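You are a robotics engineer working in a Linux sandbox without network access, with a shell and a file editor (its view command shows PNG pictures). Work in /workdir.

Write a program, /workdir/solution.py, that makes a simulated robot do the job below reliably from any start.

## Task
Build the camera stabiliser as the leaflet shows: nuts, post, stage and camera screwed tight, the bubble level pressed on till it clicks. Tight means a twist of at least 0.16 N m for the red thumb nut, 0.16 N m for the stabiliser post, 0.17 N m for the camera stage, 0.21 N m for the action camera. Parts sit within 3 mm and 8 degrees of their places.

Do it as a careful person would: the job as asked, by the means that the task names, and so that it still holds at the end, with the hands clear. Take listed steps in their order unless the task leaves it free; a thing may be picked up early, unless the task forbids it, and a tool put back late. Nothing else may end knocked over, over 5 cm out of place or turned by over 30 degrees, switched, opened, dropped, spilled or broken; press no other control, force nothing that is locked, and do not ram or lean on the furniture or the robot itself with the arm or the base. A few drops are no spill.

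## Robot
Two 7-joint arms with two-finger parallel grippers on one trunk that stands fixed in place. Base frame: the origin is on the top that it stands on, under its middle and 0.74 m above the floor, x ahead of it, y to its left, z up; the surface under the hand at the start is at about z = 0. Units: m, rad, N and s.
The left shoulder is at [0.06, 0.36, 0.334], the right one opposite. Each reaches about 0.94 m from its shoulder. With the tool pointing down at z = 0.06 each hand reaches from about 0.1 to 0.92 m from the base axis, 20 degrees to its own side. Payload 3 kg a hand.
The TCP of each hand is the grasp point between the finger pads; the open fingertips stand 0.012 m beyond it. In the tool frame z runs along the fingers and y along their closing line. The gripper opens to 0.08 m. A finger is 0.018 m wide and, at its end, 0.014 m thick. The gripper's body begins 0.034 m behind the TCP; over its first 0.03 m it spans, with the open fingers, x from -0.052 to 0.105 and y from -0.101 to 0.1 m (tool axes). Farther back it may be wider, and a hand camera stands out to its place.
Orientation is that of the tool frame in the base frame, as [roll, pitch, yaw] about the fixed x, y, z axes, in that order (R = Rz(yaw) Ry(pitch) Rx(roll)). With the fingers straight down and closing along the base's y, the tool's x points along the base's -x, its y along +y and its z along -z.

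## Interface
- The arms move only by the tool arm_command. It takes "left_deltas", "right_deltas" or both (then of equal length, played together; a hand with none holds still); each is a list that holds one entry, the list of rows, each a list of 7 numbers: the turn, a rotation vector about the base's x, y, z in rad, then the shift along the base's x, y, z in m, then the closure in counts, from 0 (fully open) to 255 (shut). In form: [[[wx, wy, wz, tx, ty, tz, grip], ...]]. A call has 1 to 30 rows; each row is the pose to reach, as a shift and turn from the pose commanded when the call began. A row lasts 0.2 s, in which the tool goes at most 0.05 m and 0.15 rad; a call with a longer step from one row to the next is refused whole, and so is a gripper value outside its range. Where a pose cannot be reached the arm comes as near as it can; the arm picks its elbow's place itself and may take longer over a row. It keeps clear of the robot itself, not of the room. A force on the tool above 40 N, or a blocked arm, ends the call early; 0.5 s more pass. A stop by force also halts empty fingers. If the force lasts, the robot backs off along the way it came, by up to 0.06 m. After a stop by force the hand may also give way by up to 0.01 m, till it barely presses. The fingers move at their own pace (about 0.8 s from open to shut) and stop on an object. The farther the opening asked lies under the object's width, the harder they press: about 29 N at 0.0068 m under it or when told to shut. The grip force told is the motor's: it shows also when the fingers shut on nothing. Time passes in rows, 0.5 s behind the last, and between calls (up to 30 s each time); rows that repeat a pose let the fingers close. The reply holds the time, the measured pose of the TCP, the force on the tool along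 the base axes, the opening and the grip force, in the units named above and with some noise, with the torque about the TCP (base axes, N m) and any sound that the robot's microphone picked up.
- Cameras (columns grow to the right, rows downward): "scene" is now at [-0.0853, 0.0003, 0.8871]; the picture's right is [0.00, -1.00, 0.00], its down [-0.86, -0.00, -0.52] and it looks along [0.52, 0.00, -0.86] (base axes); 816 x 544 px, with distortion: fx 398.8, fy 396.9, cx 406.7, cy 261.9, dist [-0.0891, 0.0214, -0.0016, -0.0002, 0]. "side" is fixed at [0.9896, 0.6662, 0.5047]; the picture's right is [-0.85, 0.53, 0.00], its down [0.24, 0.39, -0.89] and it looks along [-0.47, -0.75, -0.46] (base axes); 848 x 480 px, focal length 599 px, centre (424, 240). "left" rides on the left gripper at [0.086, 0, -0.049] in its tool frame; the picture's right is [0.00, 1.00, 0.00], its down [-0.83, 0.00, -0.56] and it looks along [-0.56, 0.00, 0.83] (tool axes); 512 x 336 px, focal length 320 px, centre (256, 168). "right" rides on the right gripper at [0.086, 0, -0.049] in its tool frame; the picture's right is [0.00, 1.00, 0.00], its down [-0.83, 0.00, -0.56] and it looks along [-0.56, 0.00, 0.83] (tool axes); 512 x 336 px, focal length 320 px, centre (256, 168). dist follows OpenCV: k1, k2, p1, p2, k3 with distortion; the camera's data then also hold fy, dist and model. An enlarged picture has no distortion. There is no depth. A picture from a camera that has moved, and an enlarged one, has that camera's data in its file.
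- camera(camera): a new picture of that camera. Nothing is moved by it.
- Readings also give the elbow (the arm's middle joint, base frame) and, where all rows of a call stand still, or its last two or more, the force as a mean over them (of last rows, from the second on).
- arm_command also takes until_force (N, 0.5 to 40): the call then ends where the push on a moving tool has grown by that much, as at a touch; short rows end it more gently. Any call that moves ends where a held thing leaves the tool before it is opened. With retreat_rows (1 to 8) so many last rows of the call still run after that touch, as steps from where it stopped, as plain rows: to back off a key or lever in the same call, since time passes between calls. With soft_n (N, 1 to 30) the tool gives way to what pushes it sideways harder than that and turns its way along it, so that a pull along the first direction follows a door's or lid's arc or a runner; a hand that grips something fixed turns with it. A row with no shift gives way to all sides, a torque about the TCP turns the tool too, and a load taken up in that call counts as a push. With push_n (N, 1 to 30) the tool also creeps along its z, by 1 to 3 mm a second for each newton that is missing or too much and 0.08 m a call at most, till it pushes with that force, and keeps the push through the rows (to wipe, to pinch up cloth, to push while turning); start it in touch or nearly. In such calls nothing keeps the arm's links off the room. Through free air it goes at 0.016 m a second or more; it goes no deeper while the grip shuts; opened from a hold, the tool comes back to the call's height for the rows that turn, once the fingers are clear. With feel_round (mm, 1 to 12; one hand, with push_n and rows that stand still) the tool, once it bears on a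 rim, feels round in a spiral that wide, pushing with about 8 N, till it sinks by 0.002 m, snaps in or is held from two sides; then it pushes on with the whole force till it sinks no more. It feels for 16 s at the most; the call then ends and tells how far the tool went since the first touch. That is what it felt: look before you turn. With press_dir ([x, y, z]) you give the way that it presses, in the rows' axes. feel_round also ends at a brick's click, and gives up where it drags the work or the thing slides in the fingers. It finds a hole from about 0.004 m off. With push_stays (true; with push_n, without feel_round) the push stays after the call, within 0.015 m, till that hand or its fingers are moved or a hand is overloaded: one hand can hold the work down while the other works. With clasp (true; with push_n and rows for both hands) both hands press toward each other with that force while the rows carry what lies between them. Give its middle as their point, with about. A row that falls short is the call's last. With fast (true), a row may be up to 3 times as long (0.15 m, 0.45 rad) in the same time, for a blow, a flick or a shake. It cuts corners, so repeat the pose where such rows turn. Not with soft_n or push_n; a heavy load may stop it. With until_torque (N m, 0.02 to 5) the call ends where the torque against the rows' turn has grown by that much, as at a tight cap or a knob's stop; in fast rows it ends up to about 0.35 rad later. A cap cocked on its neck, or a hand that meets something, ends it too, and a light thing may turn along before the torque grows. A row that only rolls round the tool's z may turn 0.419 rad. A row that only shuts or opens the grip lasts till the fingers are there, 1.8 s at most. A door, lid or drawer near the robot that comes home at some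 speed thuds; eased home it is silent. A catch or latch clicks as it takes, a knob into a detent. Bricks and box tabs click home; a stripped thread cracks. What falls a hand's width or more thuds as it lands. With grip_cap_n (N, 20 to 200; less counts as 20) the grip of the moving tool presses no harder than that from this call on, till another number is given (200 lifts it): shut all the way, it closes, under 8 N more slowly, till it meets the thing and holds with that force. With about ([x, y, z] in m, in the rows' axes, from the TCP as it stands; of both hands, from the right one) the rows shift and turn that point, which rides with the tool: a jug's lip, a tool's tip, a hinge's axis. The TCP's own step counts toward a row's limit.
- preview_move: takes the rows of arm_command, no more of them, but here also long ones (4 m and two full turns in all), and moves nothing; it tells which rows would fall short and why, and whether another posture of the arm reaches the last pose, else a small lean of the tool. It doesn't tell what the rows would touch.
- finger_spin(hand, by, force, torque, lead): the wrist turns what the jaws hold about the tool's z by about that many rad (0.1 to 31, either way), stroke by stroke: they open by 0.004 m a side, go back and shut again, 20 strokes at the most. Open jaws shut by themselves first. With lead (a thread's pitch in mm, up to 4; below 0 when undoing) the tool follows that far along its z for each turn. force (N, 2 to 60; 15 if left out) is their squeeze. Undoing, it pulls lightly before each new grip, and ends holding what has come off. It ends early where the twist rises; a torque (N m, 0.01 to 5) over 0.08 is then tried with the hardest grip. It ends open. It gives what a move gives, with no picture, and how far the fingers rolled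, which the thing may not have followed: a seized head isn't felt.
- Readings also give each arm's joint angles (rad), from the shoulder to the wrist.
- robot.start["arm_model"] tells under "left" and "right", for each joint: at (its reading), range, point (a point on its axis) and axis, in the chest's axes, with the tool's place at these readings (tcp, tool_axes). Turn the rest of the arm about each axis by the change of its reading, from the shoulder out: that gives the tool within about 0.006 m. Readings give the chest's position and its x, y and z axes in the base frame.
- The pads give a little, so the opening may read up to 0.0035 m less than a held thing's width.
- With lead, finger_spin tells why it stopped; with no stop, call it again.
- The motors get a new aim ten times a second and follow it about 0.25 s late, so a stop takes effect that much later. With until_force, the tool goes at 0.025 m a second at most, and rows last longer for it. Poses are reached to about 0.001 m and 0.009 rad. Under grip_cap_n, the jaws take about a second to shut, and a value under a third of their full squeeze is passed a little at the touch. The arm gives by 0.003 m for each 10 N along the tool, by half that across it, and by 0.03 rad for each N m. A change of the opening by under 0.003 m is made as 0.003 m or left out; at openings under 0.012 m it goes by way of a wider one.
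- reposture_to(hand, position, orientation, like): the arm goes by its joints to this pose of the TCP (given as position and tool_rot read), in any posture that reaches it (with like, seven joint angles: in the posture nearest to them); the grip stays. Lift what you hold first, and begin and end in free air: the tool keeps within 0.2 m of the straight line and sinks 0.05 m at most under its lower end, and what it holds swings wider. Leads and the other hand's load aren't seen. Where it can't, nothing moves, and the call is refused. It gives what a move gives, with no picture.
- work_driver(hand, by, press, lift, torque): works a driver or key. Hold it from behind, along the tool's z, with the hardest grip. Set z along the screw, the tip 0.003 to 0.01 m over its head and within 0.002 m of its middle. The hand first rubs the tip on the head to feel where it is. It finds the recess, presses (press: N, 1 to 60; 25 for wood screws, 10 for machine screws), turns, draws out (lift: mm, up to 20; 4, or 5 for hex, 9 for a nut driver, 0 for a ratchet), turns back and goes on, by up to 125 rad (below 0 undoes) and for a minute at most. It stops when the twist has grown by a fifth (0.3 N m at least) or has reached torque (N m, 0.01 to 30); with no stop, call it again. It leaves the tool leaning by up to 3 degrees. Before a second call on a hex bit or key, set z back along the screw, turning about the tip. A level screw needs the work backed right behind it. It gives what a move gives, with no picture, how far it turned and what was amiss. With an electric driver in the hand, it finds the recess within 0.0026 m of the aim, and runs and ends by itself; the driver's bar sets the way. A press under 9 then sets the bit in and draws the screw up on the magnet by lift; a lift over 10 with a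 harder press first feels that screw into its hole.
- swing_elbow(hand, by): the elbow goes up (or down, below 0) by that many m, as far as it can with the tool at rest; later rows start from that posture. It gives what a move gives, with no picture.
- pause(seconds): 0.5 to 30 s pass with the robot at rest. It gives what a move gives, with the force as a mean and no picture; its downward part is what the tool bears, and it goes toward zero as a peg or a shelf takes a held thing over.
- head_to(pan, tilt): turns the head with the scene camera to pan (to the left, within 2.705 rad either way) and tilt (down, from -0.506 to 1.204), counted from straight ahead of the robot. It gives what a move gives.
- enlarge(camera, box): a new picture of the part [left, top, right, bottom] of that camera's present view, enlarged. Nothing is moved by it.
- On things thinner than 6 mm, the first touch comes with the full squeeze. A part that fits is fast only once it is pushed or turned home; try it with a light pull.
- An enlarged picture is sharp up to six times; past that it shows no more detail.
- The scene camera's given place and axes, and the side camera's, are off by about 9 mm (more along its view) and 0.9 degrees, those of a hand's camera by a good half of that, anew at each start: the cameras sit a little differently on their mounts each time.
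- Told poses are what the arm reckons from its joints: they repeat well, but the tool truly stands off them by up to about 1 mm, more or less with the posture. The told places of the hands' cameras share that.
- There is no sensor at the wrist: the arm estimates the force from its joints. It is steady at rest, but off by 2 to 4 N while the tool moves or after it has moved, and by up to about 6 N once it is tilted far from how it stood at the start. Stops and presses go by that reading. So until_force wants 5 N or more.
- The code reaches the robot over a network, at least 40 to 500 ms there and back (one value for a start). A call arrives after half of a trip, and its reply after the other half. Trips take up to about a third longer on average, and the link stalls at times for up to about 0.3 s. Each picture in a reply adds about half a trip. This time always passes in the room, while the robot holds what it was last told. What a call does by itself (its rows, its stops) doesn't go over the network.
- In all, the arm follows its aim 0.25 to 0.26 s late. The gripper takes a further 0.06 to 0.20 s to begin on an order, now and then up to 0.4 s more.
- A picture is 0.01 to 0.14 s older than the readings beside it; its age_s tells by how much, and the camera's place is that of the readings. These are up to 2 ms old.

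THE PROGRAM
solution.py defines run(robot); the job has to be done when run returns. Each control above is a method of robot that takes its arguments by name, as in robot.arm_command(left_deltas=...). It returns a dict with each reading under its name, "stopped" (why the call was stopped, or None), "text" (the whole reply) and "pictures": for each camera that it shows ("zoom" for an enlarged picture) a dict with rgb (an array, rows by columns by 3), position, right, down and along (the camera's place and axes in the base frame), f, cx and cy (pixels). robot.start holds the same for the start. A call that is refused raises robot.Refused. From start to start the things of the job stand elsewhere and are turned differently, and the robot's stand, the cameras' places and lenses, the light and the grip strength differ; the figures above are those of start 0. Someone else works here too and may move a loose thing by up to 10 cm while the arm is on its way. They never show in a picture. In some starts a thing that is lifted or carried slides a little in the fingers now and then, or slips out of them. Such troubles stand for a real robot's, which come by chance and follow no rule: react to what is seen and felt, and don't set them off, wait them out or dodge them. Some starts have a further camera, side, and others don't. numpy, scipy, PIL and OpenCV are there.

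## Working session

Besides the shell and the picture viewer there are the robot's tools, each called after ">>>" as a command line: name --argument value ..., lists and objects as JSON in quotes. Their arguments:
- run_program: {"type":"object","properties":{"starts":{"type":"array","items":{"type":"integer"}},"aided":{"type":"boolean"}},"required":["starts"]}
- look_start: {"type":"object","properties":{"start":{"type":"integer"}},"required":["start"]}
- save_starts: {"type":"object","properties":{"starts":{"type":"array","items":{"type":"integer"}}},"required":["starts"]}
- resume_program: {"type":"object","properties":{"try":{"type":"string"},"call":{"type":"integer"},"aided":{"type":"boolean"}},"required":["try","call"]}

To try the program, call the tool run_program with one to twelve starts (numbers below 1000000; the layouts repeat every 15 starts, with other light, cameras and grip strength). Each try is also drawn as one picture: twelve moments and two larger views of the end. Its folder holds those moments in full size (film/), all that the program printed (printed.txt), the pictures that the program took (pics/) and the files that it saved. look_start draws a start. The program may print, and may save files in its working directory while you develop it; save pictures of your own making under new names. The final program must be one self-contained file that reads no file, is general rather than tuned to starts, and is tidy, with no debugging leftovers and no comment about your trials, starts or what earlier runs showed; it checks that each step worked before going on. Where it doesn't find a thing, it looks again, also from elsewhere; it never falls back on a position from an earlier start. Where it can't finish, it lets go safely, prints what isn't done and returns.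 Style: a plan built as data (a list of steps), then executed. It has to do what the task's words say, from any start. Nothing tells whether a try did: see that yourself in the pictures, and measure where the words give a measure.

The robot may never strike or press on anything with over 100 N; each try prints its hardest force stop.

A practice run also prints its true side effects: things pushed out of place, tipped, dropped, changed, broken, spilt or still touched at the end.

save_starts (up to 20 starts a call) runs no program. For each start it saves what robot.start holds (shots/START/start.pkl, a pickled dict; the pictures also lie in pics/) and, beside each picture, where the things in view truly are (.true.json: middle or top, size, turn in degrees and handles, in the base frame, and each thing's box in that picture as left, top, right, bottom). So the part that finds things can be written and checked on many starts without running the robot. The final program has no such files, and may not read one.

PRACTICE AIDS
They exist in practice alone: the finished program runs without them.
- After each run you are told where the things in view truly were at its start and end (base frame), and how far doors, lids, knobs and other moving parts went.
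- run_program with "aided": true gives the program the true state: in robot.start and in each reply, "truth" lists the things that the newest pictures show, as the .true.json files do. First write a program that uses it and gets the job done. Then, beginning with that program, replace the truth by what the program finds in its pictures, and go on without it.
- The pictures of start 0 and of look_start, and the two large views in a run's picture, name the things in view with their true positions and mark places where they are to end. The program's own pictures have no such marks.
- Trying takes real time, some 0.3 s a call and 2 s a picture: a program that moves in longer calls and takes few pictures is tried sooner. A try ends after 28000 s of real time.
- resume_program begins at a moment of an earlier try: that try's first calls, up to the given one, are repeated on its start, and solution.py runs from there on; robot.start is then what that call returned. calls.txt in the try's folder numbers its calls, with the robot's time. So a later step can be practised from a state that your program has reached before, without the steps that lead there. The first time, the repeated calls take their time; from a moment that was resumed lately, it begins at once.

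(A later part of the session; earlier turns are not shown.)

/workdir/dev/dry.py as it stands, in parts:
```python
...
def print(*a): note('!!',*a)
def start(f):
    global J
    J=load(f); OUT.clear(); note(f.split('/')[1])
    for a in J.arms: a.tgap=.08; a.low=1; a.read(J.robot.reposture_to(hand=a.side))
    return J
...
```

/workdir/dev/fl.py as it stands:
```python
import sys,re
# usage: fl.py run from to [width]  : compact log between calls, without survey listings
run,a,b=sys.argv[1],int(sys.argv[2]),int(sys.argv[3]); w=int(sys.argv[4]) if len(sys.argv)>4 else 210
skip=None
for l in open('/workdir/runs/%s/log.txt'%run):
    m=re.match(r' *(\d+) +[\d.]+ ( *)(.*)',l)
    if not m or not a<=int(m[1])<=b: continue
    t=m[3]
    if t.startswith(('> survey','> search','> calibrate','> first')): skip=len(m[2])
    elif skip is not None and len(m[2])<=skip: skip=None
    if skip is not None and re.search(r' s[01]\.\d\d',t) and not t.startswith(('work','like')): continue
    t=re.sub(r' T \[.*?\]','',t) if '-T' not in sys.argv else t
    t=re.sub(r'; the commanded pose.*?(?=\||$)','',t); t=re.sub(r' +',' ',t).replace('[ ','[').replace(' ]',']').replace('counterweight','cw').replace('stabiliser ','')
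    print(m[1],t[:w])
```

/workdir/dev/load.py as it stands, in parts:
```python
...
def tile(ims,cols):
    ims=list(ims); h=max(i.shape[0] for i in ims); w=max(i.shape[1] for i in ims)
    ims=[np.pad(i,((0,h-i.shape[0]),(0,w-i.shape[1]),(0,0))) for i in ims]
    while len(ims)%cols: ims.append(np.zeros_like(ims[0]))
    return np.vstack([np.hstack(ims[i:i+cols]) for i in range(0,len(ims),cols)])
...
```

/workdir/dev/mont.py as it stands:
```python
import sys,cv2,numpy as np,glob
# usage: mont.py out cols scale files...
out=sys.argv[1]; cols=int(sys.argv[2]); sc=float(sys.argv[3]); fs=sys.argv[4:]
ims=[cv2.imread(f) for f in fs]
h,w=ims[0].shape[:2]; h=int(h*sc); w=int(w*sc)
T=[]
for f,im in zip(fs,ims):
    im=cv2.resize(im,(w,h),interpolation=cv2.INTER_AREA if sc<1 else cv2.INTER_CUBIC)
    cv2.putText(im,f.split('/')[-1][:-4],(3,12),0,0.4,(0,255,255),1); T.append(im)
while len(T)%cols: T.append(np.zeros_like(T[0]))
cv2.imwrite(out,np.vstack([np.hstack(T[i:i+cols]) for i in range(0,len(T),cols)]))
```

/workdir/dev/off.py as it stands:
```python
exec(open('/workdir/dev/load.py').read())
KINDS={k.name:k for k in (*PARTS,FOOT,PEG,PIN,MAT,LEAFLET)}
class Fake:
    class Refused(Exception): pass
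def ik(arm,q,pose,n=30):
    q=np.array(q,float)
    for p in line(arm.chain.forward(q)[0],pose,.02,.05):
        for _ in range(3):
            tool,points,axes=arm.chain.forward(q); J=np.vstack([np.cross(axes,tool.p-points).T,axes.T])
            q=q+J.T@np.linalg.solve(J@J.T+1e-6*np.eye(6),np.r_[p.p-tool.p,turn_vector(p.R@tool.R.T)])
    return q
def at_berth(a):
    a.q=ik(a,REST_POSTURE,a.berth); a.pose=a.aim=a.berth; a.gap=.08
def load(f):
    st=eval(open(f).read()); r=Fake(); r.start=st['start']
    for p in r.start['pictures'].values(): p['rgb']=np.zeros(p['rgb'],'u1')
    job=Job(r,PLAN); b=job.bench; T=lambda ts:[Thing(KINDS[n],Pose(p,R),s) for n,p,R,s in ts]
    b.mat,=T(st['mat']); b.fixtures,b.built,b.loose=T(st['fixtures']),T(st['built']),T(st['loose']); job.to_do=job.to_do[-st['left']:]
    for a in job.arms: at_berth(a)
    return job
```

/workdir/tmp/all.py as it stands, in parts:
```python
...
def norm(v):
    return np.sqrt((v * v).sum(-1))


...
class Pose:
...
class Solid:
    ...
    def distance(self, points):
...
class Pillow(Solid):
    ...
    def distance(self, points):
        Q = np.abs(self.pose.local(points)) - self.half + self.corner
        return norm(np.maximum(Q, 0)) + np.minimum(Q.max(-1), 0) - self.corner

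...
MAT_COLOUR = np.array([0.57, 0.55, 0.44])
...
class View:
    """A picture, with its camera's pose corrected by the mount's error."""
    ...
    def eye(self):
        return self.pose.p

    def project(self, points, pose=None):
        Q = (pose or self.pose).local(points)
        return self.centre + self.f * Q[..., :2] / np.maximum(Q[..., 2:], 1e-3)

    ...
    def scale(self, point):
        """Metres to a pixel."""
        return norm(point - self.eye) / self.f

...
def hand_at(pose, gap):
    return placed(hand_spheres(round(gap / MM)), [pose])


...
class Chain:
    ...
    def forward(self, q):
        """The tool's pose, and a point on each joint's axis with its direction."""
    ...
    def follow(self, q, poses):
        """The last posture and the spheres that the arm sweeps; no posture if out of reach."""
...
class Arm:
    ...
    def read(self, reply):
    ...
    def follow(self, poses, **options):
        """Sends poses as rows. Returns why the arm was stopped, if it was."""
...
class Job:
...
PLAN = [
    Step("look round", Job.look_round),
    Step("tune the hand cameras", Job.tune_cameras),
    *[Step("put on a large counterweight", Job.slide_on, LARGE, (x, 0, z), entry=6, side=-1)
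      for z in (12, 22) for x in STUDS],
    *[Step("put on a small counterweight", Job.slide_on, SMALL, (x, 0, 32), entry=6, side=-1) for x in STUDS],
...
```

View /workdir/tmp/m.png

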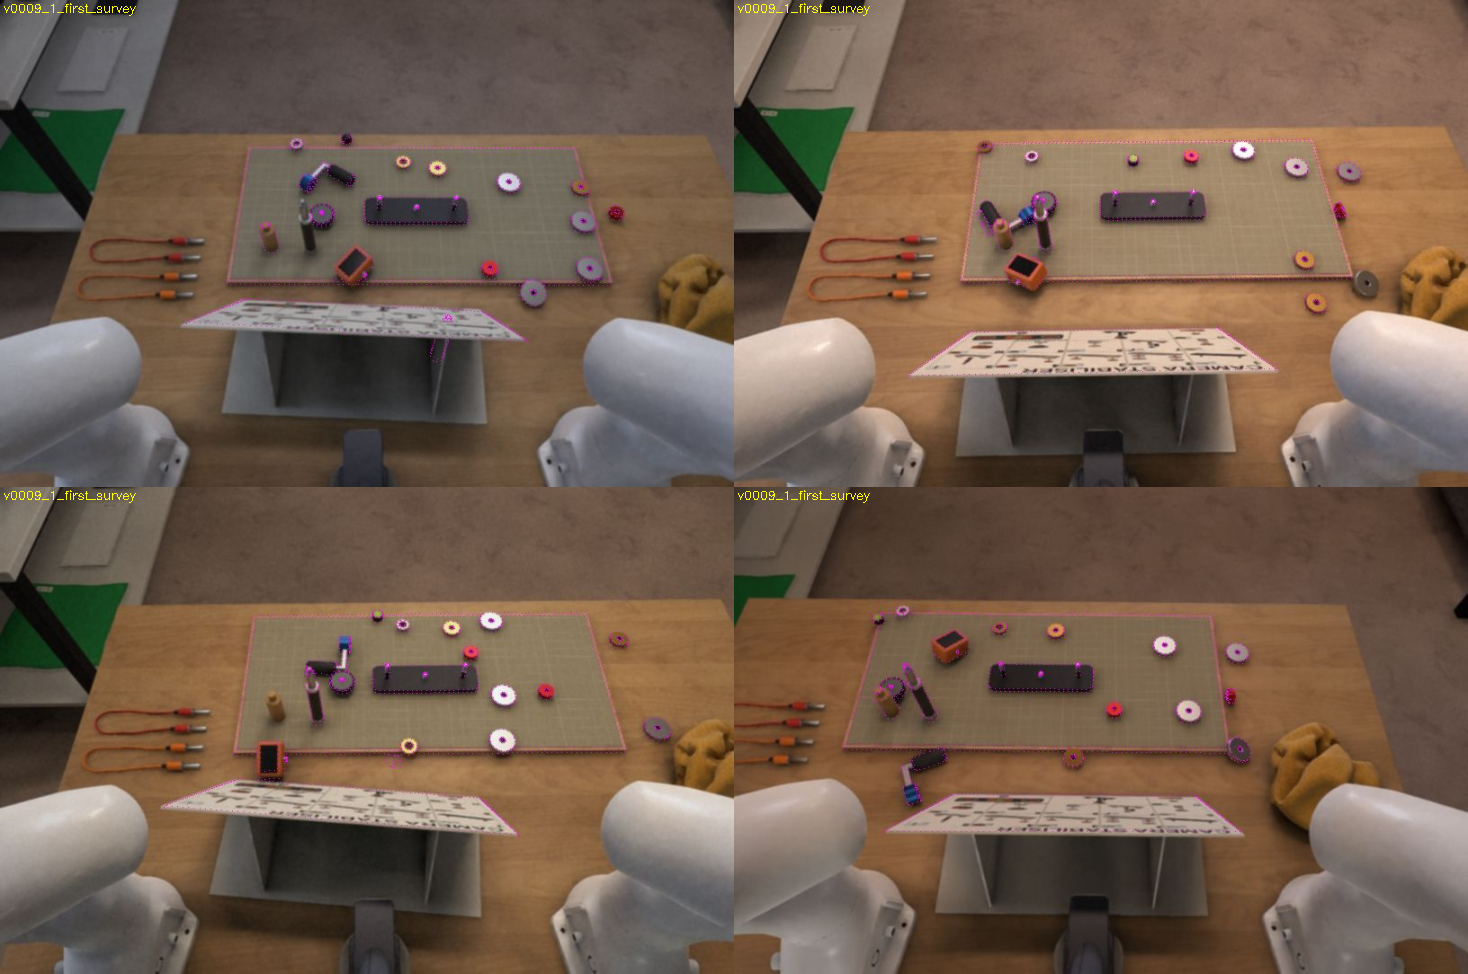

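```bash
cd /workdir; grep -n "STEP 13" runs/020_start17/log.txt | head -8; python dev/fl.py 020_start17 455 530 170 | grep -v "^[0-9]* work\|likeness\|repo" | head -90
```

```text
706:  458  883.6  === STEP 13 put on the handle wall 2279
747:  474  920.4  === STEP 13 put on the handle wall 2332
801:  498  977.8  === STEP 13 put on the handle wall 2406
914:  559 1105.0  === STEP 13 put on the handle wall 2584
978:  584 1160.6  === STEP 13 put on the handle wall 2660
1041:  608 1211.4  === STEP 13 put on the handle wall 2729
455 . l n1 g125 p [491.6 -25.4 157.3] yaw 37.4 tilt 0.1 F [1.3, 0.1, 0.7] gap 40.7 gf 0 el 0.60 q 
456 . l n3 g125 p [492. -25.4 213.3] yaw 37.5 tilt 0.1 F [0.1, 0.4, -2.5] gap 40.7 gf 0 el 0.62 q 
456 > sight left bearing ring
457 . l n6 g0 p [486.3 -24.6 233.5] yaw -0.1 tilt 0.2 F [0.7, 0.0, 0.5] gap 79.7 gf 0 el 0.62 q 
458 height 1.9 bearing ring [492. -26.5 141.9] yaw 82.3 tilt 0.0 s0.39 | err [0. -1.5 2.9] true yaw -60.0 tilt 0 foot foot [491.9 -26.6 12.] yaw 82.3 tilt 0.0 s0.00 | err [-0
458 === STEP 13 put on the handle wall 2279
458 > fetch 
458 > examine left gimbal handle
459 . l n13 g0 p [290.8 172.6 219.1] yaw 90.0 tilt 0.2 F [0.5, -2.3, -0.9] gap 79.7 gf 0 el 0.60 q [0.1 -0.8 0.7 3. 0.6 0.9 1.8] 
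461 . l n30 g0 p [347.2 210.1 146.7] yaw -146.1 tilt 15.9 F [0.7, -0.1, -0.8] gap 79.7 gf 0 el 0.66 q [0.5 -0.2 -0. 2.8 -0. 0.8 -2.1] 
462 . l n9 g0 p [362.2 219.8 127.1] yaw 150.0 tilt 20.2 F [-0.2, 1.3, -1.0] gap 79.7 gf 0 el 0.65 q [0.5 -0. -0.1 2.7 -0. 0.8 -3.2] 
463 gimbal handle [282.8 290.4 16.] yaw 142.6 tilt 89.8 s0.53 | err [0. -0.7 0.2] true yaw 146.0 tilt 90
463 > grip left gimbal handle 
464 . l n14 g151 p [330.6 254.9 73.7] yaw -122.8 tilt 20.5 F [0.2, -1.6, 0.0] gap 32.1 gf 0 el 0.65 q [0.5 0. -0.2 2.9 0.7 0.5 -2.5] 
466 . l n1 g151 p [328.9 253. 65.] yaw -122.8 tilt 20.5 F [0.0, -1.4, 0.4] gap 32.1 gf 0 el 0.65 q 
467 . l n5 g151 _force=8 p [319.1 242.6 28.3] yaw -122.9 tilt 20.5 F [0.4, -0.2, 0.7] gap 32.1 gf 0 el 0.63 q stopped in row 5: F was asked
467 FAILED the fingers met something on their way to the gimbal handle
467 FAILED the fingers met something on their way to the gimbal handle
467 > free_hands
468 . l n1 g114 p [319.2 242.7 28.7] yaw -122.9 tilt 20.5 F [-1.3, 1.0, 1.3] gap 44.1 gf 0 el 0.63 q 
469 . l n3 g114 p [331.9 256.6 79.8] yaw -122.8 tilt 20.5 F [-0.2, -0.8, -2.3] gap 44.1 gf 0 el 0.65 q 
469 > survey
470 . l n8 g114 p [332.4 257.1 380.] yaw -122.8 tilt 20.3 F [-0.3, 0.3, 0.4] gap 44.1 gf 0 el 0.62 q 
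474 === STEP 13 put on the handle wall 2332
474 > fetch 
474 > examine left gimbal handle
475 . l n30 g0 p [338.6 245.9 239.1] yaw 159.0 tilt 0.1 F [0.1, -0.6, -0.8] gap 80.0 gf 0 el 0.61 q [0.9 -0.8 -0.6 2.9 -0.5 1. -2.7] 
476 . l n6 g0 p [335.5 183.3 218.8] yaw 119.9 tilt 0.0 F [1.6, 0.8, 0.5] gap 80.0 gf 0 el 0.62 q 
478 . l n13 g0 p [361.6 297.9 125.] yaw -150.2 tilt 19.7 F [0.6, -0.7, 0.3] gap 80.0 gf 0 el 0.65 q [1.1 -0.2 -1. 2.8 -0. 0.7 -2.5] 
479 gimbal handle [282.7 290.6 16.] yaw 143.6 tilt 89.9 s0.54 | err [-0.1 -0.6 0.3] true yaw 146.0 tilt 90
479 > restage left gimbal handle
479 > grip left gimbal handle 
480 . l n27 g151 p [330.1 255.6 74.] yaw 57.1 tilt 20.7 F [-0.6, 1.2, 0.3] gap 32.8 gf 0 el 0.65 q [0.9 0. -0.6 2.9 0.7 0.5 0.6] 
482 . l n1 g151 p [327.6 252.9 64.3] yaw 57.0 tilt 20.7 F [-2.0, 0.7, 1.0] gap 32.8 gf 0 el 0.65 q 
483 . l n5 g151 _force=8 p [316.3 241.5 22.3] yaw 57.0 tilt 20.7 F [0.3, 1.5, 0.6] gap 32.8 gf 0 el 0.62 q 
484 . l n1 g255 p [316.1 241.6 22.3] yaw 57.0 tilt 20.6 F [0.1, 1.5, 1.0] gap 23.6 gf 44 el 0.62 q 
484 grasp [317.4 241.1 22.2] yaw -122.9 tilt 159.7 gap 32 margin 18 cost 0.74 load [-23.4 56. 1.5] yaw 179.9 tilt 110.5
484 > lift left gimbal handle
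486 . l n3 g255 p [316.3 241.7 42.7] yaw 57.0 tilt 20.6 F [-1.6, -0.3, -3.0] gap 23.6 gf 44 el 0.63 q 
487 . l n2 g255 p [316.2 241.7 77.9] yaw 57.0 tilt 20.7 F [-1.6, 0.3, -2.0] gap 23.6 gf 45 el 0.65 q 
487 illusion [0. 0. 0.] [0. 0. 0.] known [-23.4 56. 1.5] yaw 179.9 tilt 110.5
488 > lay_down left
488 FAILED found no place to put the gimbal handle down
488 FAILED found no place to put the gimbal handle down
488 FAILED found no place to put the gimbal handle down
488 > free_hands
489 . l n18 g255 p [316.6 242.2 248.9] yaw 57.0 tilt 20.7 F [1.0, -0.1, -1.4] gap 23.6 gf 44 el 0.62 q [0.6 -0.7 -0.4 2.9 0.1 1.1 1.3] 
489 > lay_down left
490 . l n16 g255 p [453.4 -296.2 71.8] yaw 55.9 tilt 20.3 F [-0.6, 0.5, 0.4] gap 23.6 gf 44 el 0.45 q [1.1 1. -0.2 1.3 0.6 0.8 1.6] 
491 . l n4 g255 _force=8 p [453.3 -296.3 37.6] yaw 55.9 tilt 20.3 F [0.0, -0.2, 2.6] gap 23.6 gf 44 el 0.42 q 
492 . l n1 g141 p [453.3 -296.2 37.4] yaw 55.9 tilt 20.3 F [-0.4, 0.2, 2.2] gap 35.6 gf 0 el 0.42 q 
493 . l n3 g141 p [463.4 -280.2 88.3] yaw 55.9 tilt 20.3 F [-0.6, 0.7, -0.8] gap 35.6 gf 0 el 0.46 q 
493 > survey
494 . l n9 g141 p [406.9 -190.1 379.4] yaw 55.6 tilt 20.3 F [-0.4, -0.7, 0.0] gap 35.6 gf 0 el 0.62 q [1.2 0.2 -0.3 1.7 0.4 1.1 1.7] 
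498 === STEP 13 put on the handle wall 2406
498 > fetch 
498 > examine right gimbal handle
499 . r n11 g0 p [372.4 -248.9 193.] yaw -30.1 tilt 0.2 F [0.3, -0.6, 1.0] gap 79.5 gf 0 el 0.65 q [0.1 -0.4 0.3 2.9 0.2 0.7 0.7] 
501 . r n13 g0 p [410.4 -308. 155.9] yaw 60.2 tilt 0.1 F [-0.1, -1.2, 1.0] gap 79.5 gf 0 el 0.66 q [0.2 -0.2 -0.1 2.9 -0.1 0.5 -0.9] 
502 gimbal handle [419.2 -245.9 28.1] yaw 154.4 tilt 90.6 s0.55 | err [-0.8 0.9 0.6] true yaw 146.0 tilt 90
502 > restage right gimbal handle
502 > grip right gimbal handle 
503 . r n3 g132 p [453.7 -300.7 82.6] yaw 55.5 tilt 3.7 F [0.1, -0.9, 0.6] gap 38.3 gf 0 el 0.63 q 
505 . r n1 g132 p [454. -299.1 73.4] yaw 55.5 tilt 3.7 F [0.4, -1.0, 1.3] gap 38.3 gf 0 el 0.63 q 
506 . r n5 g132 _force=8 p [451. -297.6 28.1] yaw 55.5 tilt 3.7 F [0.4, -1.5, 1.4] gap 38.3 gf 0 el 0.61 q 
507 . r n1 g255 p [450.9 -297.6 28.1] yaw 55.5 tilt 3.7 F [0.5, -1.5, 1.4] gap 23.6 gf 44 el 0.61 q 
507 grasp [451.2 -298.3 27.7] yaw -124.6 tilt 176.2 gap 38 margin 18 cost 0.19 load [-24.9 56. 3.2] yaw 19.8 tilt 89.6
507 > lift right gimbal handle
509 . r n3 g255 p [450.9 -297.7 47.8] yaw 55.5 tilt 3.7 F [-0.4, -0.1, -0.3] gap 23.6 gf 44 el 0.62 q 
510 . r n2 g255 p [450.9 -297.7 82.6] yaw 55.5 tilt 3.7 F [-0.2, -0.3, -0.6] gap 23.6 gf 44 el 0.64 q 
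510 illusion [2.6 0. -2.4] [0. 1.6 0.] known [-25.3 55.9 2.5] yaw 77.1 tilt 89.6
511 > lay_down right
512 . r n4 g255 p [555.3 -223.8 67.3] yaw 55.8 tilt 2.1 F [-1.0, -0.9, -0.6] gap 23.6 gf 44 el 0.59 q 
513 . r n4 g255 _force=8 p [555.4 -223.7 33.2] yaw 55.8 tilt 2.0 F [0.6, -0.8, 0.2] gap 23.6 gf 44 el 0.57 q 
514 . r n1 g141 p [555.4 -223.7 33.2] yaw 55.8 tilt 2.0 F [0.4, -0.9, 0.1] gap 35.6 gf 0 el 0.57 q 
515 . r n3 g141 p [553.8 -223.1 87.6] yaw 55.8 tilt 2.0 F [-0.6, -1.8, -0.4] gap 35.6 gf 0 el 0.60 q 
515 > examine right gimbal handle
516 . r n8 g0 p [475.7 -203.8 190.9] yaw 0.1 tilt 0.2 F [0.0, -0.3, -0.8] gap 80.0 gf 0 el 0.66 q 
518 . r n13 g0 p [531.9 -237.9 156.3] yaw 90.0 tilt 0.2 F [-0.5, -0.8, 1.1] gap 80.0 gf 0 el 0.64 q [0.5 0.1 -0.2 2.4 0. 0.6 -1.3] 
519 gimbal handle [521.6 -171.8 28.3] yaw 155.8 tilt 90.8 s0.56 | err [-0.7 0.9 0.6] true yaw 145.0 tilt 90
519 > restage right gimbal handle
519 > grip right gimbal handle 
520 . r n8 g184 p [555.3 -180.4 80.7] yaw 145.1 tilt 1.0 F [-0.5, -0.9, 1.2] gap 21.9 gf 0 el 0.59 q 
522 . r n1 g184 p [555.5 -180.1 71.3] yaw 145.0 tilt 1.0 F [-0.2, 0.4, 0.7] gap 21.9 gf 0 el 0.59 q 
523 . r n5 g184 _force=8 p [555.5 -181. 26.1] yaw 145.0 tilt 1.0 F [0.0, -1.3, 1.8] gap 21.9 gf 0 el 0.57 q 
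524 . r n1 g255 p [555.4 -180.8 26.1] yaw 145.0 tilt 0.9 F [0.2, -1.0, 1.9] gap 9.2 gf 44 el 0.57 q 
524 grasp [555.4 -180.9 25.6] yaw -35.0 tilt 179.2 gap 22 margin 18 cost 0.02 load [-32.7 12. -2.2] yaw -179.0 tilt 90.1
524 > lift right gimbal handle
526 . r n3 g255 p [555. -181.2 45.9] yaw 145.0 tilt 0.9 F [0.1, -0.8, -0.2] gap 9.2 gf 44 el 0.58 q 
527 . r n2 g255 p [554.9 -181.4 80.9] yaw 145.0 tilt 1.0 F [0.5, -0.9, -0.7] gap 9.2 gf 44 el 0.60 q 
```

```bash
cd /workdir; grep -n "F \[[^]]*[0-9][0-9]\.[0-9]" runs/020_start23/log.txt | cut -c1-260 | head; grep -B3 -A3 "held up" runs/020_start23/log.txt | head -12| cut -c1-260; grep -B12 "did not close well" runs/020_start16/log.txt | head -14 | cut -c1-200; ls runs/020_start16/*failed* runs/020_start17/*failed*
```

```text
   96  189.3   > grip left large counterweight  
   97  197.3    . l  n30 g63 p [ 309.8 -302.7  151.5] yaw -59.6 tilt 12.8 F [1.4, 0.0, 0.4] T [0.03, 0.15, 0.08] gap 60.1 gf 0 el 0.50 q [ 0.7  0.8  0.7  1.5 -0.9  1.   0.7] 
   98  200.3    . l  n12 g63 p [ 305.8 -302.    77.1] yaw 3.5 tilt 16.4 F [0.8, 1.8, 1.6] T [-0.26, 0.22, 0.09] gap 60.1 gf 0 el 0.48 q [ 0.8  0.9  0.5  1.5 -0.9  0.9  1.9] the left forearm leant on something, up to 22 N | stops so far: 1 | stopped in row 12: 
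   98  200.3    FAILED the arm was held up on its way
   98  200.3   FAILED the arm was held up on its way
   98  200.3  > free_hands
   99  201.7   . l  n1 g25 p [ 305.8 -301.9   76.9] yaw 3.5 tilt 16.4 F [1.3, 2.0, 1.3] T [-0.27, 0.28, -0.01] gap 71.9 gf 0 el 0.48 q  stops so far: 1
  100  203.5   . l  n3 g25 p [ 290.6 -303.   130. ] yaw 3.5 tilt 16.4 F [1.0, 0.4, 0.7] T [-0.01, -0.06, -0.01] gap 71.9 gf 0 el 0.50 q  stops so far: 1
   87  146.0  === STEP 4 put on a large counterweight wall 245
   87  146.0  > fetch 
   87  146.0   > examine right large counterweight
   88  149.2    . r  n9 g0 p [ 552.1 -505.9  124.5] yaw 0.1 tilt 0.2 F [1.0, 0.3, 0.3] T [0.09, 0.07, -0.06] gap 79.5 gf 0 el 0.62 q [-0.4  0.3  0.1  2.4 -0.1  0.5 -0.2] 
   90  152.9    . r  n13 g0 p [ 582.9 -512.9   91.6] yaw 89.9 tilt 0.2 F [-0.6, 0.4, -0.7] T [0.12, -0.16, 0.02] gap 79.5 gf 0 el 0.59 q [-0.7  0.4  0.4  2.2 -0.3  0.5 -1.6] 
   91  152.9    large counterweight [ 582.3 -505.9    0. ] yaw -0.8 tilt 0.0 s0.52 | err [ 0.3 -0.9  0. ] true yaw 66.0 tilt 0
   91  152.9   > grip right large counterweight  
   92  160.0    . r  n26 g63 p [ 582.3 -506.    68.7] yaw -105.9 tilt 0.0 F [1.6, -1.5, -0.6] T [0.13, 0.01, -0.02] gap 59.5 gf 0 el 0.58 q [ 0.   0.5 -0.3  2.2  0.3  0.5  1.4] 
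   93  160.0    likeness grip 0.32 large counterweight [ 582.  -506.     0.2] yaw -0.8 tilt 0.0 s0.52 | err [ 0.  -1.   0.2] true yaw 66.0 tilt 0
   94  161.0    . r  n1 g63 p [ 581.5 -505.9   59. ] yaw -105.7 tilt 0.1 F [2.3, -0.6, 0.4] T [-0.02, 0.19, -0.09] gap 59.5 gf 0 el 0.58 q  
   95  163.4    . r  n5 g63 _force=8 p [ 581.9 -506.1   14.1] yaw -105.8 tilt 0.0 F [0.9, 0.2, -0.1] T [0.04, -0.23, -0.08] gap 59.5 gf 0 el 0.55 q  
   96  164.6    . r  n1 g255 p [ 581.7 -506.1   13.9] yaw -105.8 tilt 0.0 F [0.9, 0.3, 0.0] T [0.12, -0.2, -0.07] gap 0.0 gf 27 el 0.55 q  
   96  164.6    FAILED the fingers did not close well on the large counterweight
   96  164.6   FAILED the fingers did not close well on the large counterweight
runs/020_start16/v0096_24_failed_grip.jpg
runs/020_start16/v0127_33_failed_examine.jpg
runs/020_start16/v0127_34_failed_examine.jpg
runs/020_start16/v0137_37_failed_examine.jpg
runs/020_start16/v0137_38_failed_examine.jpg
runs/020_start16/v0147_41_failed_examine.jpg
runs/020_start16/v0147_42_failed_examine.jpg
runs/020_start16/v0155_45_failed_examine.jpg
runs/020_start16/v0170_50_failed_examine.jpg
runs/020_start17/v0269_61_failed_line_up.jpg
runs/020_start17/v0467_93_failed_grip.jpg
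runs/020_start17/v0488_101_failed_lay_down.jpg
runs/020_start17/v0548_119_failed_line_up.jpg
runs/020_start17/v0574_127_failed_line_up.jpg
runs/020_start17/v0598_135_failed_line_up.jpg
runs/020_start17/v0633_146_failed_grip.jpg
```

```bash
cd /workdir; cat > tmp/t1.py <<'EOF'
exec(open('/workdir/dev/off.py').read())
J=load('runs/020_start23/state02.txt'); R,Lf=J.arms
leaf=J.bench.fixtures[0]
def q_at(a,q,p):
    q=np.array(q,float)
    for _ in range(5):
        tool,points,axes=a.chain.forward(q); Jm=np.cross(axes,tool.p-points).T
        q=q+Jm.T@np.linalg.solve(Jm@Jm.T+1e-6*np.eye(3),np.array(p)/1000-tool.p)
    return q
q=q_at(Lf,[0.8,0.9,0.5,1.5,-0.9,0.9,1.9],(305.8,-302,77.1)); tool,P,A=Lf.chain.forward(q); print(P*1000)
_,links=Lf.chain.follow(q,[tool]); print('leaflet',((leaf.distance(links[:,:3])-links[:,3])*1000).round(), leaf.top)
h=hand_at(tool,.06); print((leaf.distance(h[:,:3])-h[:,3]).min())
def body(a):
    P=a.chain.forward(a.q)[1]
    return np.vstack([np.linspace(P[1]*(1,1,0),P[1],6),np.linspace(P[1],P[3],6),np.linspace(P[3],P[5],6)])
import re
for f in sorted(glob.glob('runs/020_start*/log.txt')):
    best=[]
    for l in open(f):
        m=re.match(r' *(\d+) .*? \. ([lr]) .*?p \[(.*?)\].* q \[(.*?)\](.*)',l)
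        if m and 'repo' not in l:
            a,o=(R,Lf) if m[2]=='r' else (Lf,R); q=q_at(a,[float(x) for x in m[4].split()],[float(x) for x in m[3].split()])
            tool=a.chain.forward(q)[0]; old=a.chain.range.copy(); a.chain.range[:]=[-9,9]; _,links=a.chain.follow(q,[tool]); a.chain.range[:]=old
            S=np.vstack([hand_at(tool,.08),links]); d=norm(S[:,None,:3]-body(o))-S[:,3:]
            best.append((round(d.min()*1000),int(m[1]),'MEET' if 'meet' in m[5] else '',int(d.argmin()%18),round((leaf.distance(links[:,:3])-links[:,3]).min()*1000)))
    print(f,[b[:4] for b in sorted(best)[:4]],'leaf',sorted(b[4] for b in best)[:3] if '23' in f else '')
EOF
python tmp/t1.py
```

```text
[[  59.956  360.024  334.2  ]
 [  59.956  360.024  334.2  ]
 [ 224.707  178.668  533.761]
 [ 223.772  117.169  478.761]
 [ 268.181 -220.654  283.425]
 [ 268.181 -220.654  283.425]
 [ 279.098 -304.207  173.444]]
leaflet [126.  86.  84. 119. 164. 188. 160. 136. 119. 109. 101. 146. 110.  77.  49.  32.  24.  65.] 0.26477122025025746
0.03234766576595703
runs/020_start15/log.txt [(111, 89, '', 3), (155, 91, '', 2), (171, 93, '', 2), (385, 480, '', 5)] leaf 
runs/020_start16/log.txt [(99, 295, 'MEET', 3), (100, 256, 'MEET', 3), (100, 282, 'MEET', 3), (100, 308, 'MEET', 3)] leaf 
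runs/020_start17/log.txt [(127, 155, '', 3), (159, 158, '', 2), (171, 157, '', 3), (290, 490, '', 5)] leaf 
runs/020_start18/log.txt [(95, 505, '', 3), (101, 437, 'MEET', 4), (101, 454, 'MEET', 4), (102, 488, 'MEET', 4)] leaf 
runs/020_start19/log.txt [(112, 116, '', 3), (151, 118, '', 2), (318, 436, '', 8), (318, 441, '', 8)] leaf 
runs/020_start20/log.txt [(130, 486, 'MEET', 7), (277, 506, '', 5), (337, 441, '', 8), (338, 429, '', 8)] leaf 
runs/020_start21/log.txt [(279, 335, '', 3), (315, 337, '', 2), (362, 10, '', 4), (388, 400, '', 3)] leaf 
runs/020_start22/log.txt [(301, 150, '', 3), (305, 222, '', 5), (305, 228, '', 5), (305, 234, '', 5)] leaf 
runs/020_start23/log.txt [(123, 98, '', 2), (127, 119, '', 2), (129, 113, '', 3), (131, 92, '', 3)] leaf [21, 24, 31]
runs/020_start25/log.txt [(274, 760, '', 5), (306, 762, '', 5), (318, 643, '', 4), (372, 529, '', 5)] leaf 
```

```bash
cd /workdir; cat > tmp/t2.py <<'EOF'
exec(open('/workdir/dev/off.py').read())
st=pickle.load(open(sorted(glob.glob('shots/*/start.pkl'))[0],'rb')); r=Fake(); r.start=st
print(sorted(glob.glob('shots/*/start.pkl'))[0], st['pictures'].keys())
J=Job(r,PLAN); ims=[]
for cam in ('scene','side'):
    p=st['pictures'][cam]; v=View(p,Pose(),MAT_COLOUR*255); im=p['rgb'][...,::-1].copy()
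    for a in J.arms:
        tool,P,A=a.chain.forward(a.q); print(a.side,A[5],A[3],A[1])
        fore=np.linspace(P[3],P[5],6)
        for s,c in ((1,(0,0,255)),(-1,(255,0,0))):
            for x in fore+s*.04*A[5]:
                u=v.project(x); cv2.circle(im,tuple(u.astype(int)),int(.06/v.scale(x)),c,1)
    ims.append(im)
cv2.imwrite('tmp/m.png',tile(ims,2))
EOF
python tmp/t2.py
```

```text
shots/0/start.pkl dict_keys(['scene', 'right', 'left', 'side'])
right [-0.166  0.986 -0.001] [-0.162  0.987  0.005] [-0.091  0.996  0.   ]
left [ 0.233  0.973 -0.   ] [ 0.23   0.973 -0.004] [0.149 0.989 0.   ]
right [-0.166  0.986 -0.001] [-0.162  0.987  0.005] [-0.091  0.996  0.   ]
left [ 0.233  0.973 -0.   ] [ 0.23   0.973 -0.004] [0.149 0.989 0.   ]
```

View /workdir/tmp/m.png

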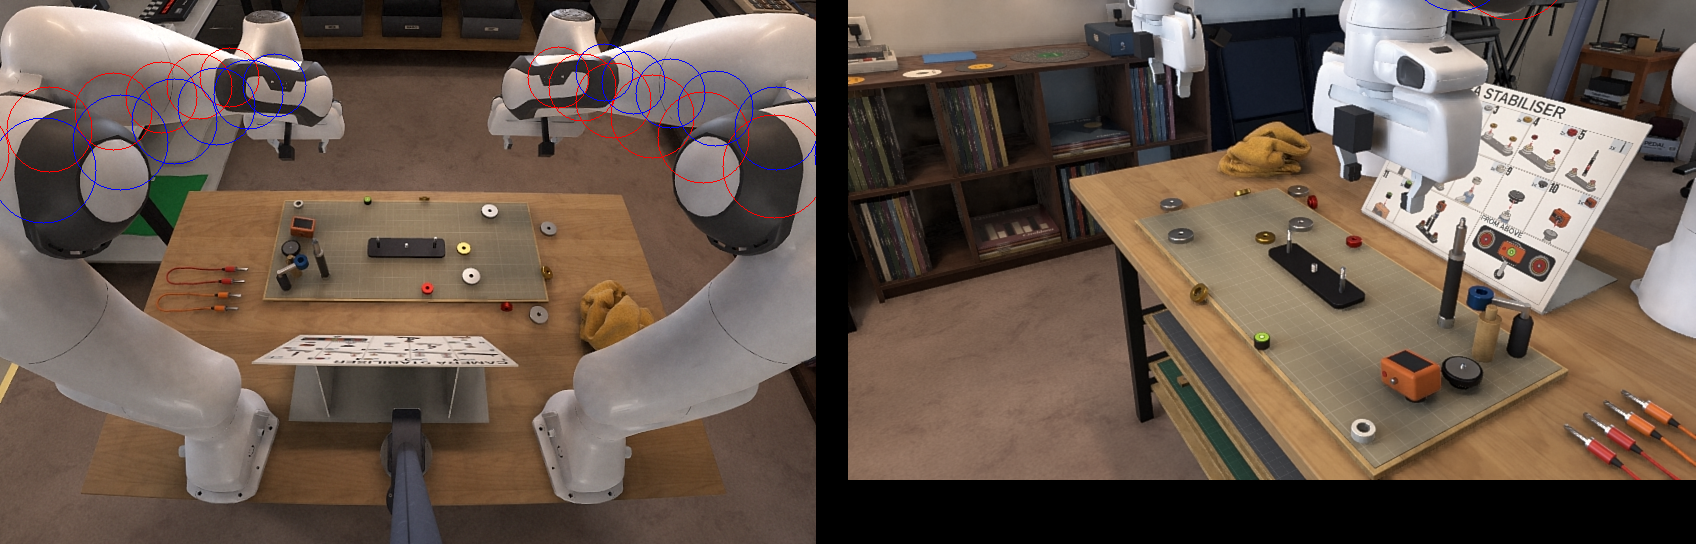

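```bash
cd /workdir; python dev/fl.py 020_start16 120 165 150 | grep -v "repo\|work" | head -50; python dev/fl.py 020_start22 250 262 170 | head -24; cd runs/020_start16; python ../../dev/mont.py /workdir/tmp/m.png 4 0.8 v0127_3* v0137_3* v0147_4* v0155_45* ../020_start22/*failed_grip.jpg 2>&1 | tail -1; ls ../020_start22/*failed_grip.jpg | head -2
```

```text
120 . r n1 g72 p [495.1 -27.6 60.9] yaw 15.4 tilt 0.7 F [0.5, -1.0, -0.6] gap 57.3 gf 0 el 0.58 q 
121 . r n3 g72 p [495.5 -27.9 116.3] yaw 15.4 tilt 0.6 F [0.7, -0.6, -1.2] gap 57.3 gf 0 el 0.60 q 
121 > sight right large cw
122 . r n3 g0 p [483.6 -27.8 147.9] yaw -0.1 tilt 0.3 F [2.5, -1.2, -1.2] gap 79.9 gf 0 el 0.62 q 
123 height 0.6 large cw [495.6 -28.8 34.6] yaw 90.3 tilt 0.0 s0.47 | err [0.6 -0.8 0.6] true yaw -7.0 tilt 0 foot foot [496.1 -100.6 12.] yaw 90.3 tilt 0.
123 === STEP 5 put on a large cw wall 328
123 > fetch 
123 > examine right large cw
124 . r n12 g0 p [332.9 -467.6 134.2] yaw 0.2 tilt 15.0 F [0.7, 0.2, -0.5] gap 79.9 gf 0 el 0.66 q [0.1 -0.2 -0.4 2.9 -0.3 0.7 -0.1] 
126 . r n13 g0 p [331.7 -503.9 92.5] yaw 90.0 tilt 19.7 F [0.9, 2.3, 2.0] gap 79.9 gf 0 el 0.65 q [0.7 -0.1 -1.3 2.9 0.3 0.5 -2.5] 
127 FAILED the two views of the large cw do not agree
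127 FAILED the two views of the large cw do not agree
127 > free_hands
128 . r n1 g0 p [331.7 -504. 92.5] yaw 89.9 tilt 19.5 F [0.8, 2.3, 2.1] gap 79.9 gf 0 el 0.65 q 
129 . r n3 g0 p [331.1 -522.3 144.1] yaw 89.9 tilt 19.5 F [1.8, 0.2, -0.3] gap 79.9 gf 0 el 0.65 q 
129 > survey
130 . r n7 g0 p [330.9 -522.4 380.7] yaw 89.9 tilt 19.5 F [0.7, 0.4, -1.0] gap 79.9 gf 0 el 0.60 q 
133 cpu survey 9
133 === STEP 5 put on a large cw wall 361
133 > fetch 
133 > examine left large cw
134 . l n12 g0 p [423. 214.9 155.7] yaw 0.0 tilt 0.0 F [-2.0, 1.5, 0.5] gap 79.9 gf 0 el 0.66 q [0.2 -0.1 0.2 2.8 0.1 0.5 0.3] 
136 . l n17 g0 p [389.9 199.4 122.3] yaw -90.1 tilt 0.3 F [-1.1, 1.6, -0.4] gap 79.9 gf 0 el 0.66 q [0.4 -0.1 0.1 2.8 0. 0.4 -1.1] 
137 FAILED the two views of the large cw do not agree
137 FAILED the two views of the large cw do not agree
137 > free_hands
138 . l n1 g0 p [389.8 199.4 122.4] yaw -90.1 tilt 0.3 F [-1.0, 1.5, -0.4] gap 79.9 gf 0 el 0.66 q 
139 . l n3 g0 p [389.9 199.9 177.1] yaw -90.1 tilt 0.1 F [0.4, 0.9, -1.5] gap 79.9 gf 0 el 0.66 q 
139 > survey
140 . l n6 g0 p [390.5 199. 380.5] yaw -90.0 tilt 0.1 F [-0.7, -0.1, -1.6] gap 79.9 gf 0 el 0.64 q 
143 cpu survey 8
143 === STEP 5 put on a large cw wall 395
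143 > fetch 
143 > examine left large cw
144 . l n12 g0 p [420.1 214. 157.] yaw -0.0 tilt 0.2 F [-1.4, -0.7, -0.8] gap 79.9 gf 0 el 0.66 q [0.2 -0.1 0.2 2.8 0.1 0.5 0.3] 
146 . l n13 g0 p [444. 227.4 123.3] yaw -90.2 tilt 0.3 F [0.0, 1.3, 0.5] gap 79.9 gf 0 el 0.65 q [0.2 0. 0.1 2.7 -0. 0.4 -1.2] 
147 FAILED the two views of the large cw do not agree
147 FAILED the two views of the large cw do not agree
147 > free_hands
148 . l n1 g0 p [443.8 227.4 123.3] yaw -90.1 tilt 0.4 F [0.0, 1.3, 0.5] gap 79.9 gf 0 el 0.65 q 
149 . l n3 g0 p [443.4 227.5 178.1] yaw -90.1 tilt 0.4 F [0.4, 2.7, -1.9] gap 79.9 gf 0 el 0.66 q 
149 > survey
150 . l n6 g0 p [442.7 227.4 380.4] yaw -90.1 tilt 0.4 F [-0.2, 0.3, -1.3] gap 79.9 gf 0 el 0.65 q 
153 cpu survey 9
153 === STEP 5 put on a large cw wall 429
153 > fetch 
153 > examine right large cw
154 . r n20 g0 p [564.5 143.8 154.2] yaw -0.1 tilt 0.1 F [1.3, 0.3, -0.1] gap 79.9 gf 0 el 0.52 q [0.5 0.7 0.4 1.5 -0.3 1. 0.9] 
155 FAILED the large cw is not where it was seen
155 FAILED the large cw is not where it was seen
250 likeness grip 0.64 red thumb nut [461.4 -255.3 13.9] yaw 148.5 tilt 89.2 s0.63 | err [-0.4 0.7 1.] true yaw -178.0 tilt 90
251 . r n1 g121 p [464. -311.5 40.9] yaw -88.2 tilt 60.1 F [2.3, -1.8, 1.4] gap 41.5 gf 0 el 0.56 q 
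252 . r n5 g121 _force=8 p [463.7 -278.5 21.9] yaw -88.2 tilt 59.9 F [1.8, -0.9, 1.6] gap 41.5 gf 0 el 0.55 q stopped in row 5: F was asked
252 FAILED the fingers met something on their way to the red thumb nut
252 FAILED the fingers met something on their way to the red thumb nut
252 FAILED the fingers met something on their way to the red thumb nut
252 > free_hands
253 . r n1 g84 p [462.8 -278.6 22.1] yaw -88.2 tilt 60.0 F [1.4, -0.9, 0.1] gap 53.6 gf 0 el 0.55 q 
254 . r n3 g84 p [464. -326.5 49.7] yaw -88.2 tilt 60.0 F [1.4, 0.1, -0.6] gap 53.6 gf 0 el 0.57 q 
254 > survey
255 . r n9 g84 p [464.2 -326.5 380.] yaw -88.2 tilt 59.9 F [1.3, -0.8, -0.1] gap 53.6 gf 0 el 0.65 q [0.3 -0.4 -0.6 2.4 0.8 1.4 1.] 
256 . r repo n1 g0 p [360.1 -620.2 360.3] yaw -34.5 tilt 0.3 F [0.3, 0.6, -0.2] gap 53.6 gf 0 el 0.65 q 
258 work 0.44 [494.1 96.8 12.] yaw 90.2 tilt 0.0
258 === STEP 9 screw on a thumb nut wall 1374
258 > fetch 
258 > examine right red thumb nut
259 . r n11 g0 p [437.3 -265.1 123.9] yaw 0.3 tilt 0.1 F [-0.9, -0.1, 1.1] gap 79.6 gf 0 el 0.65 q [0.1 -0. 0.1 2.8 0. 0.4 0.2] 
261 . r n13 g0 p [461.8 -262.2 90.6] yaw 90.3 tilt 0.3 F [0.1, 0.4, 1.4] gap 79.6 gf 0 el 0.64 q [0. 0.1 0.2 2.7 -0.1 0.3 -1.3] 
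262 red thumb nut [460.6 -255.3 13.9] yaw 140.0 tilt 89.4 s0.65 | err [-1.1 0.7 0.9] true yaw -178.0 tilt 90
262 > restage right red thumb nut
262 > grip right red thumb nut 
../020_start22/v0252_58_failed_grip.jpg
../020_start22/v0266_63_failed_grip.jpg
```

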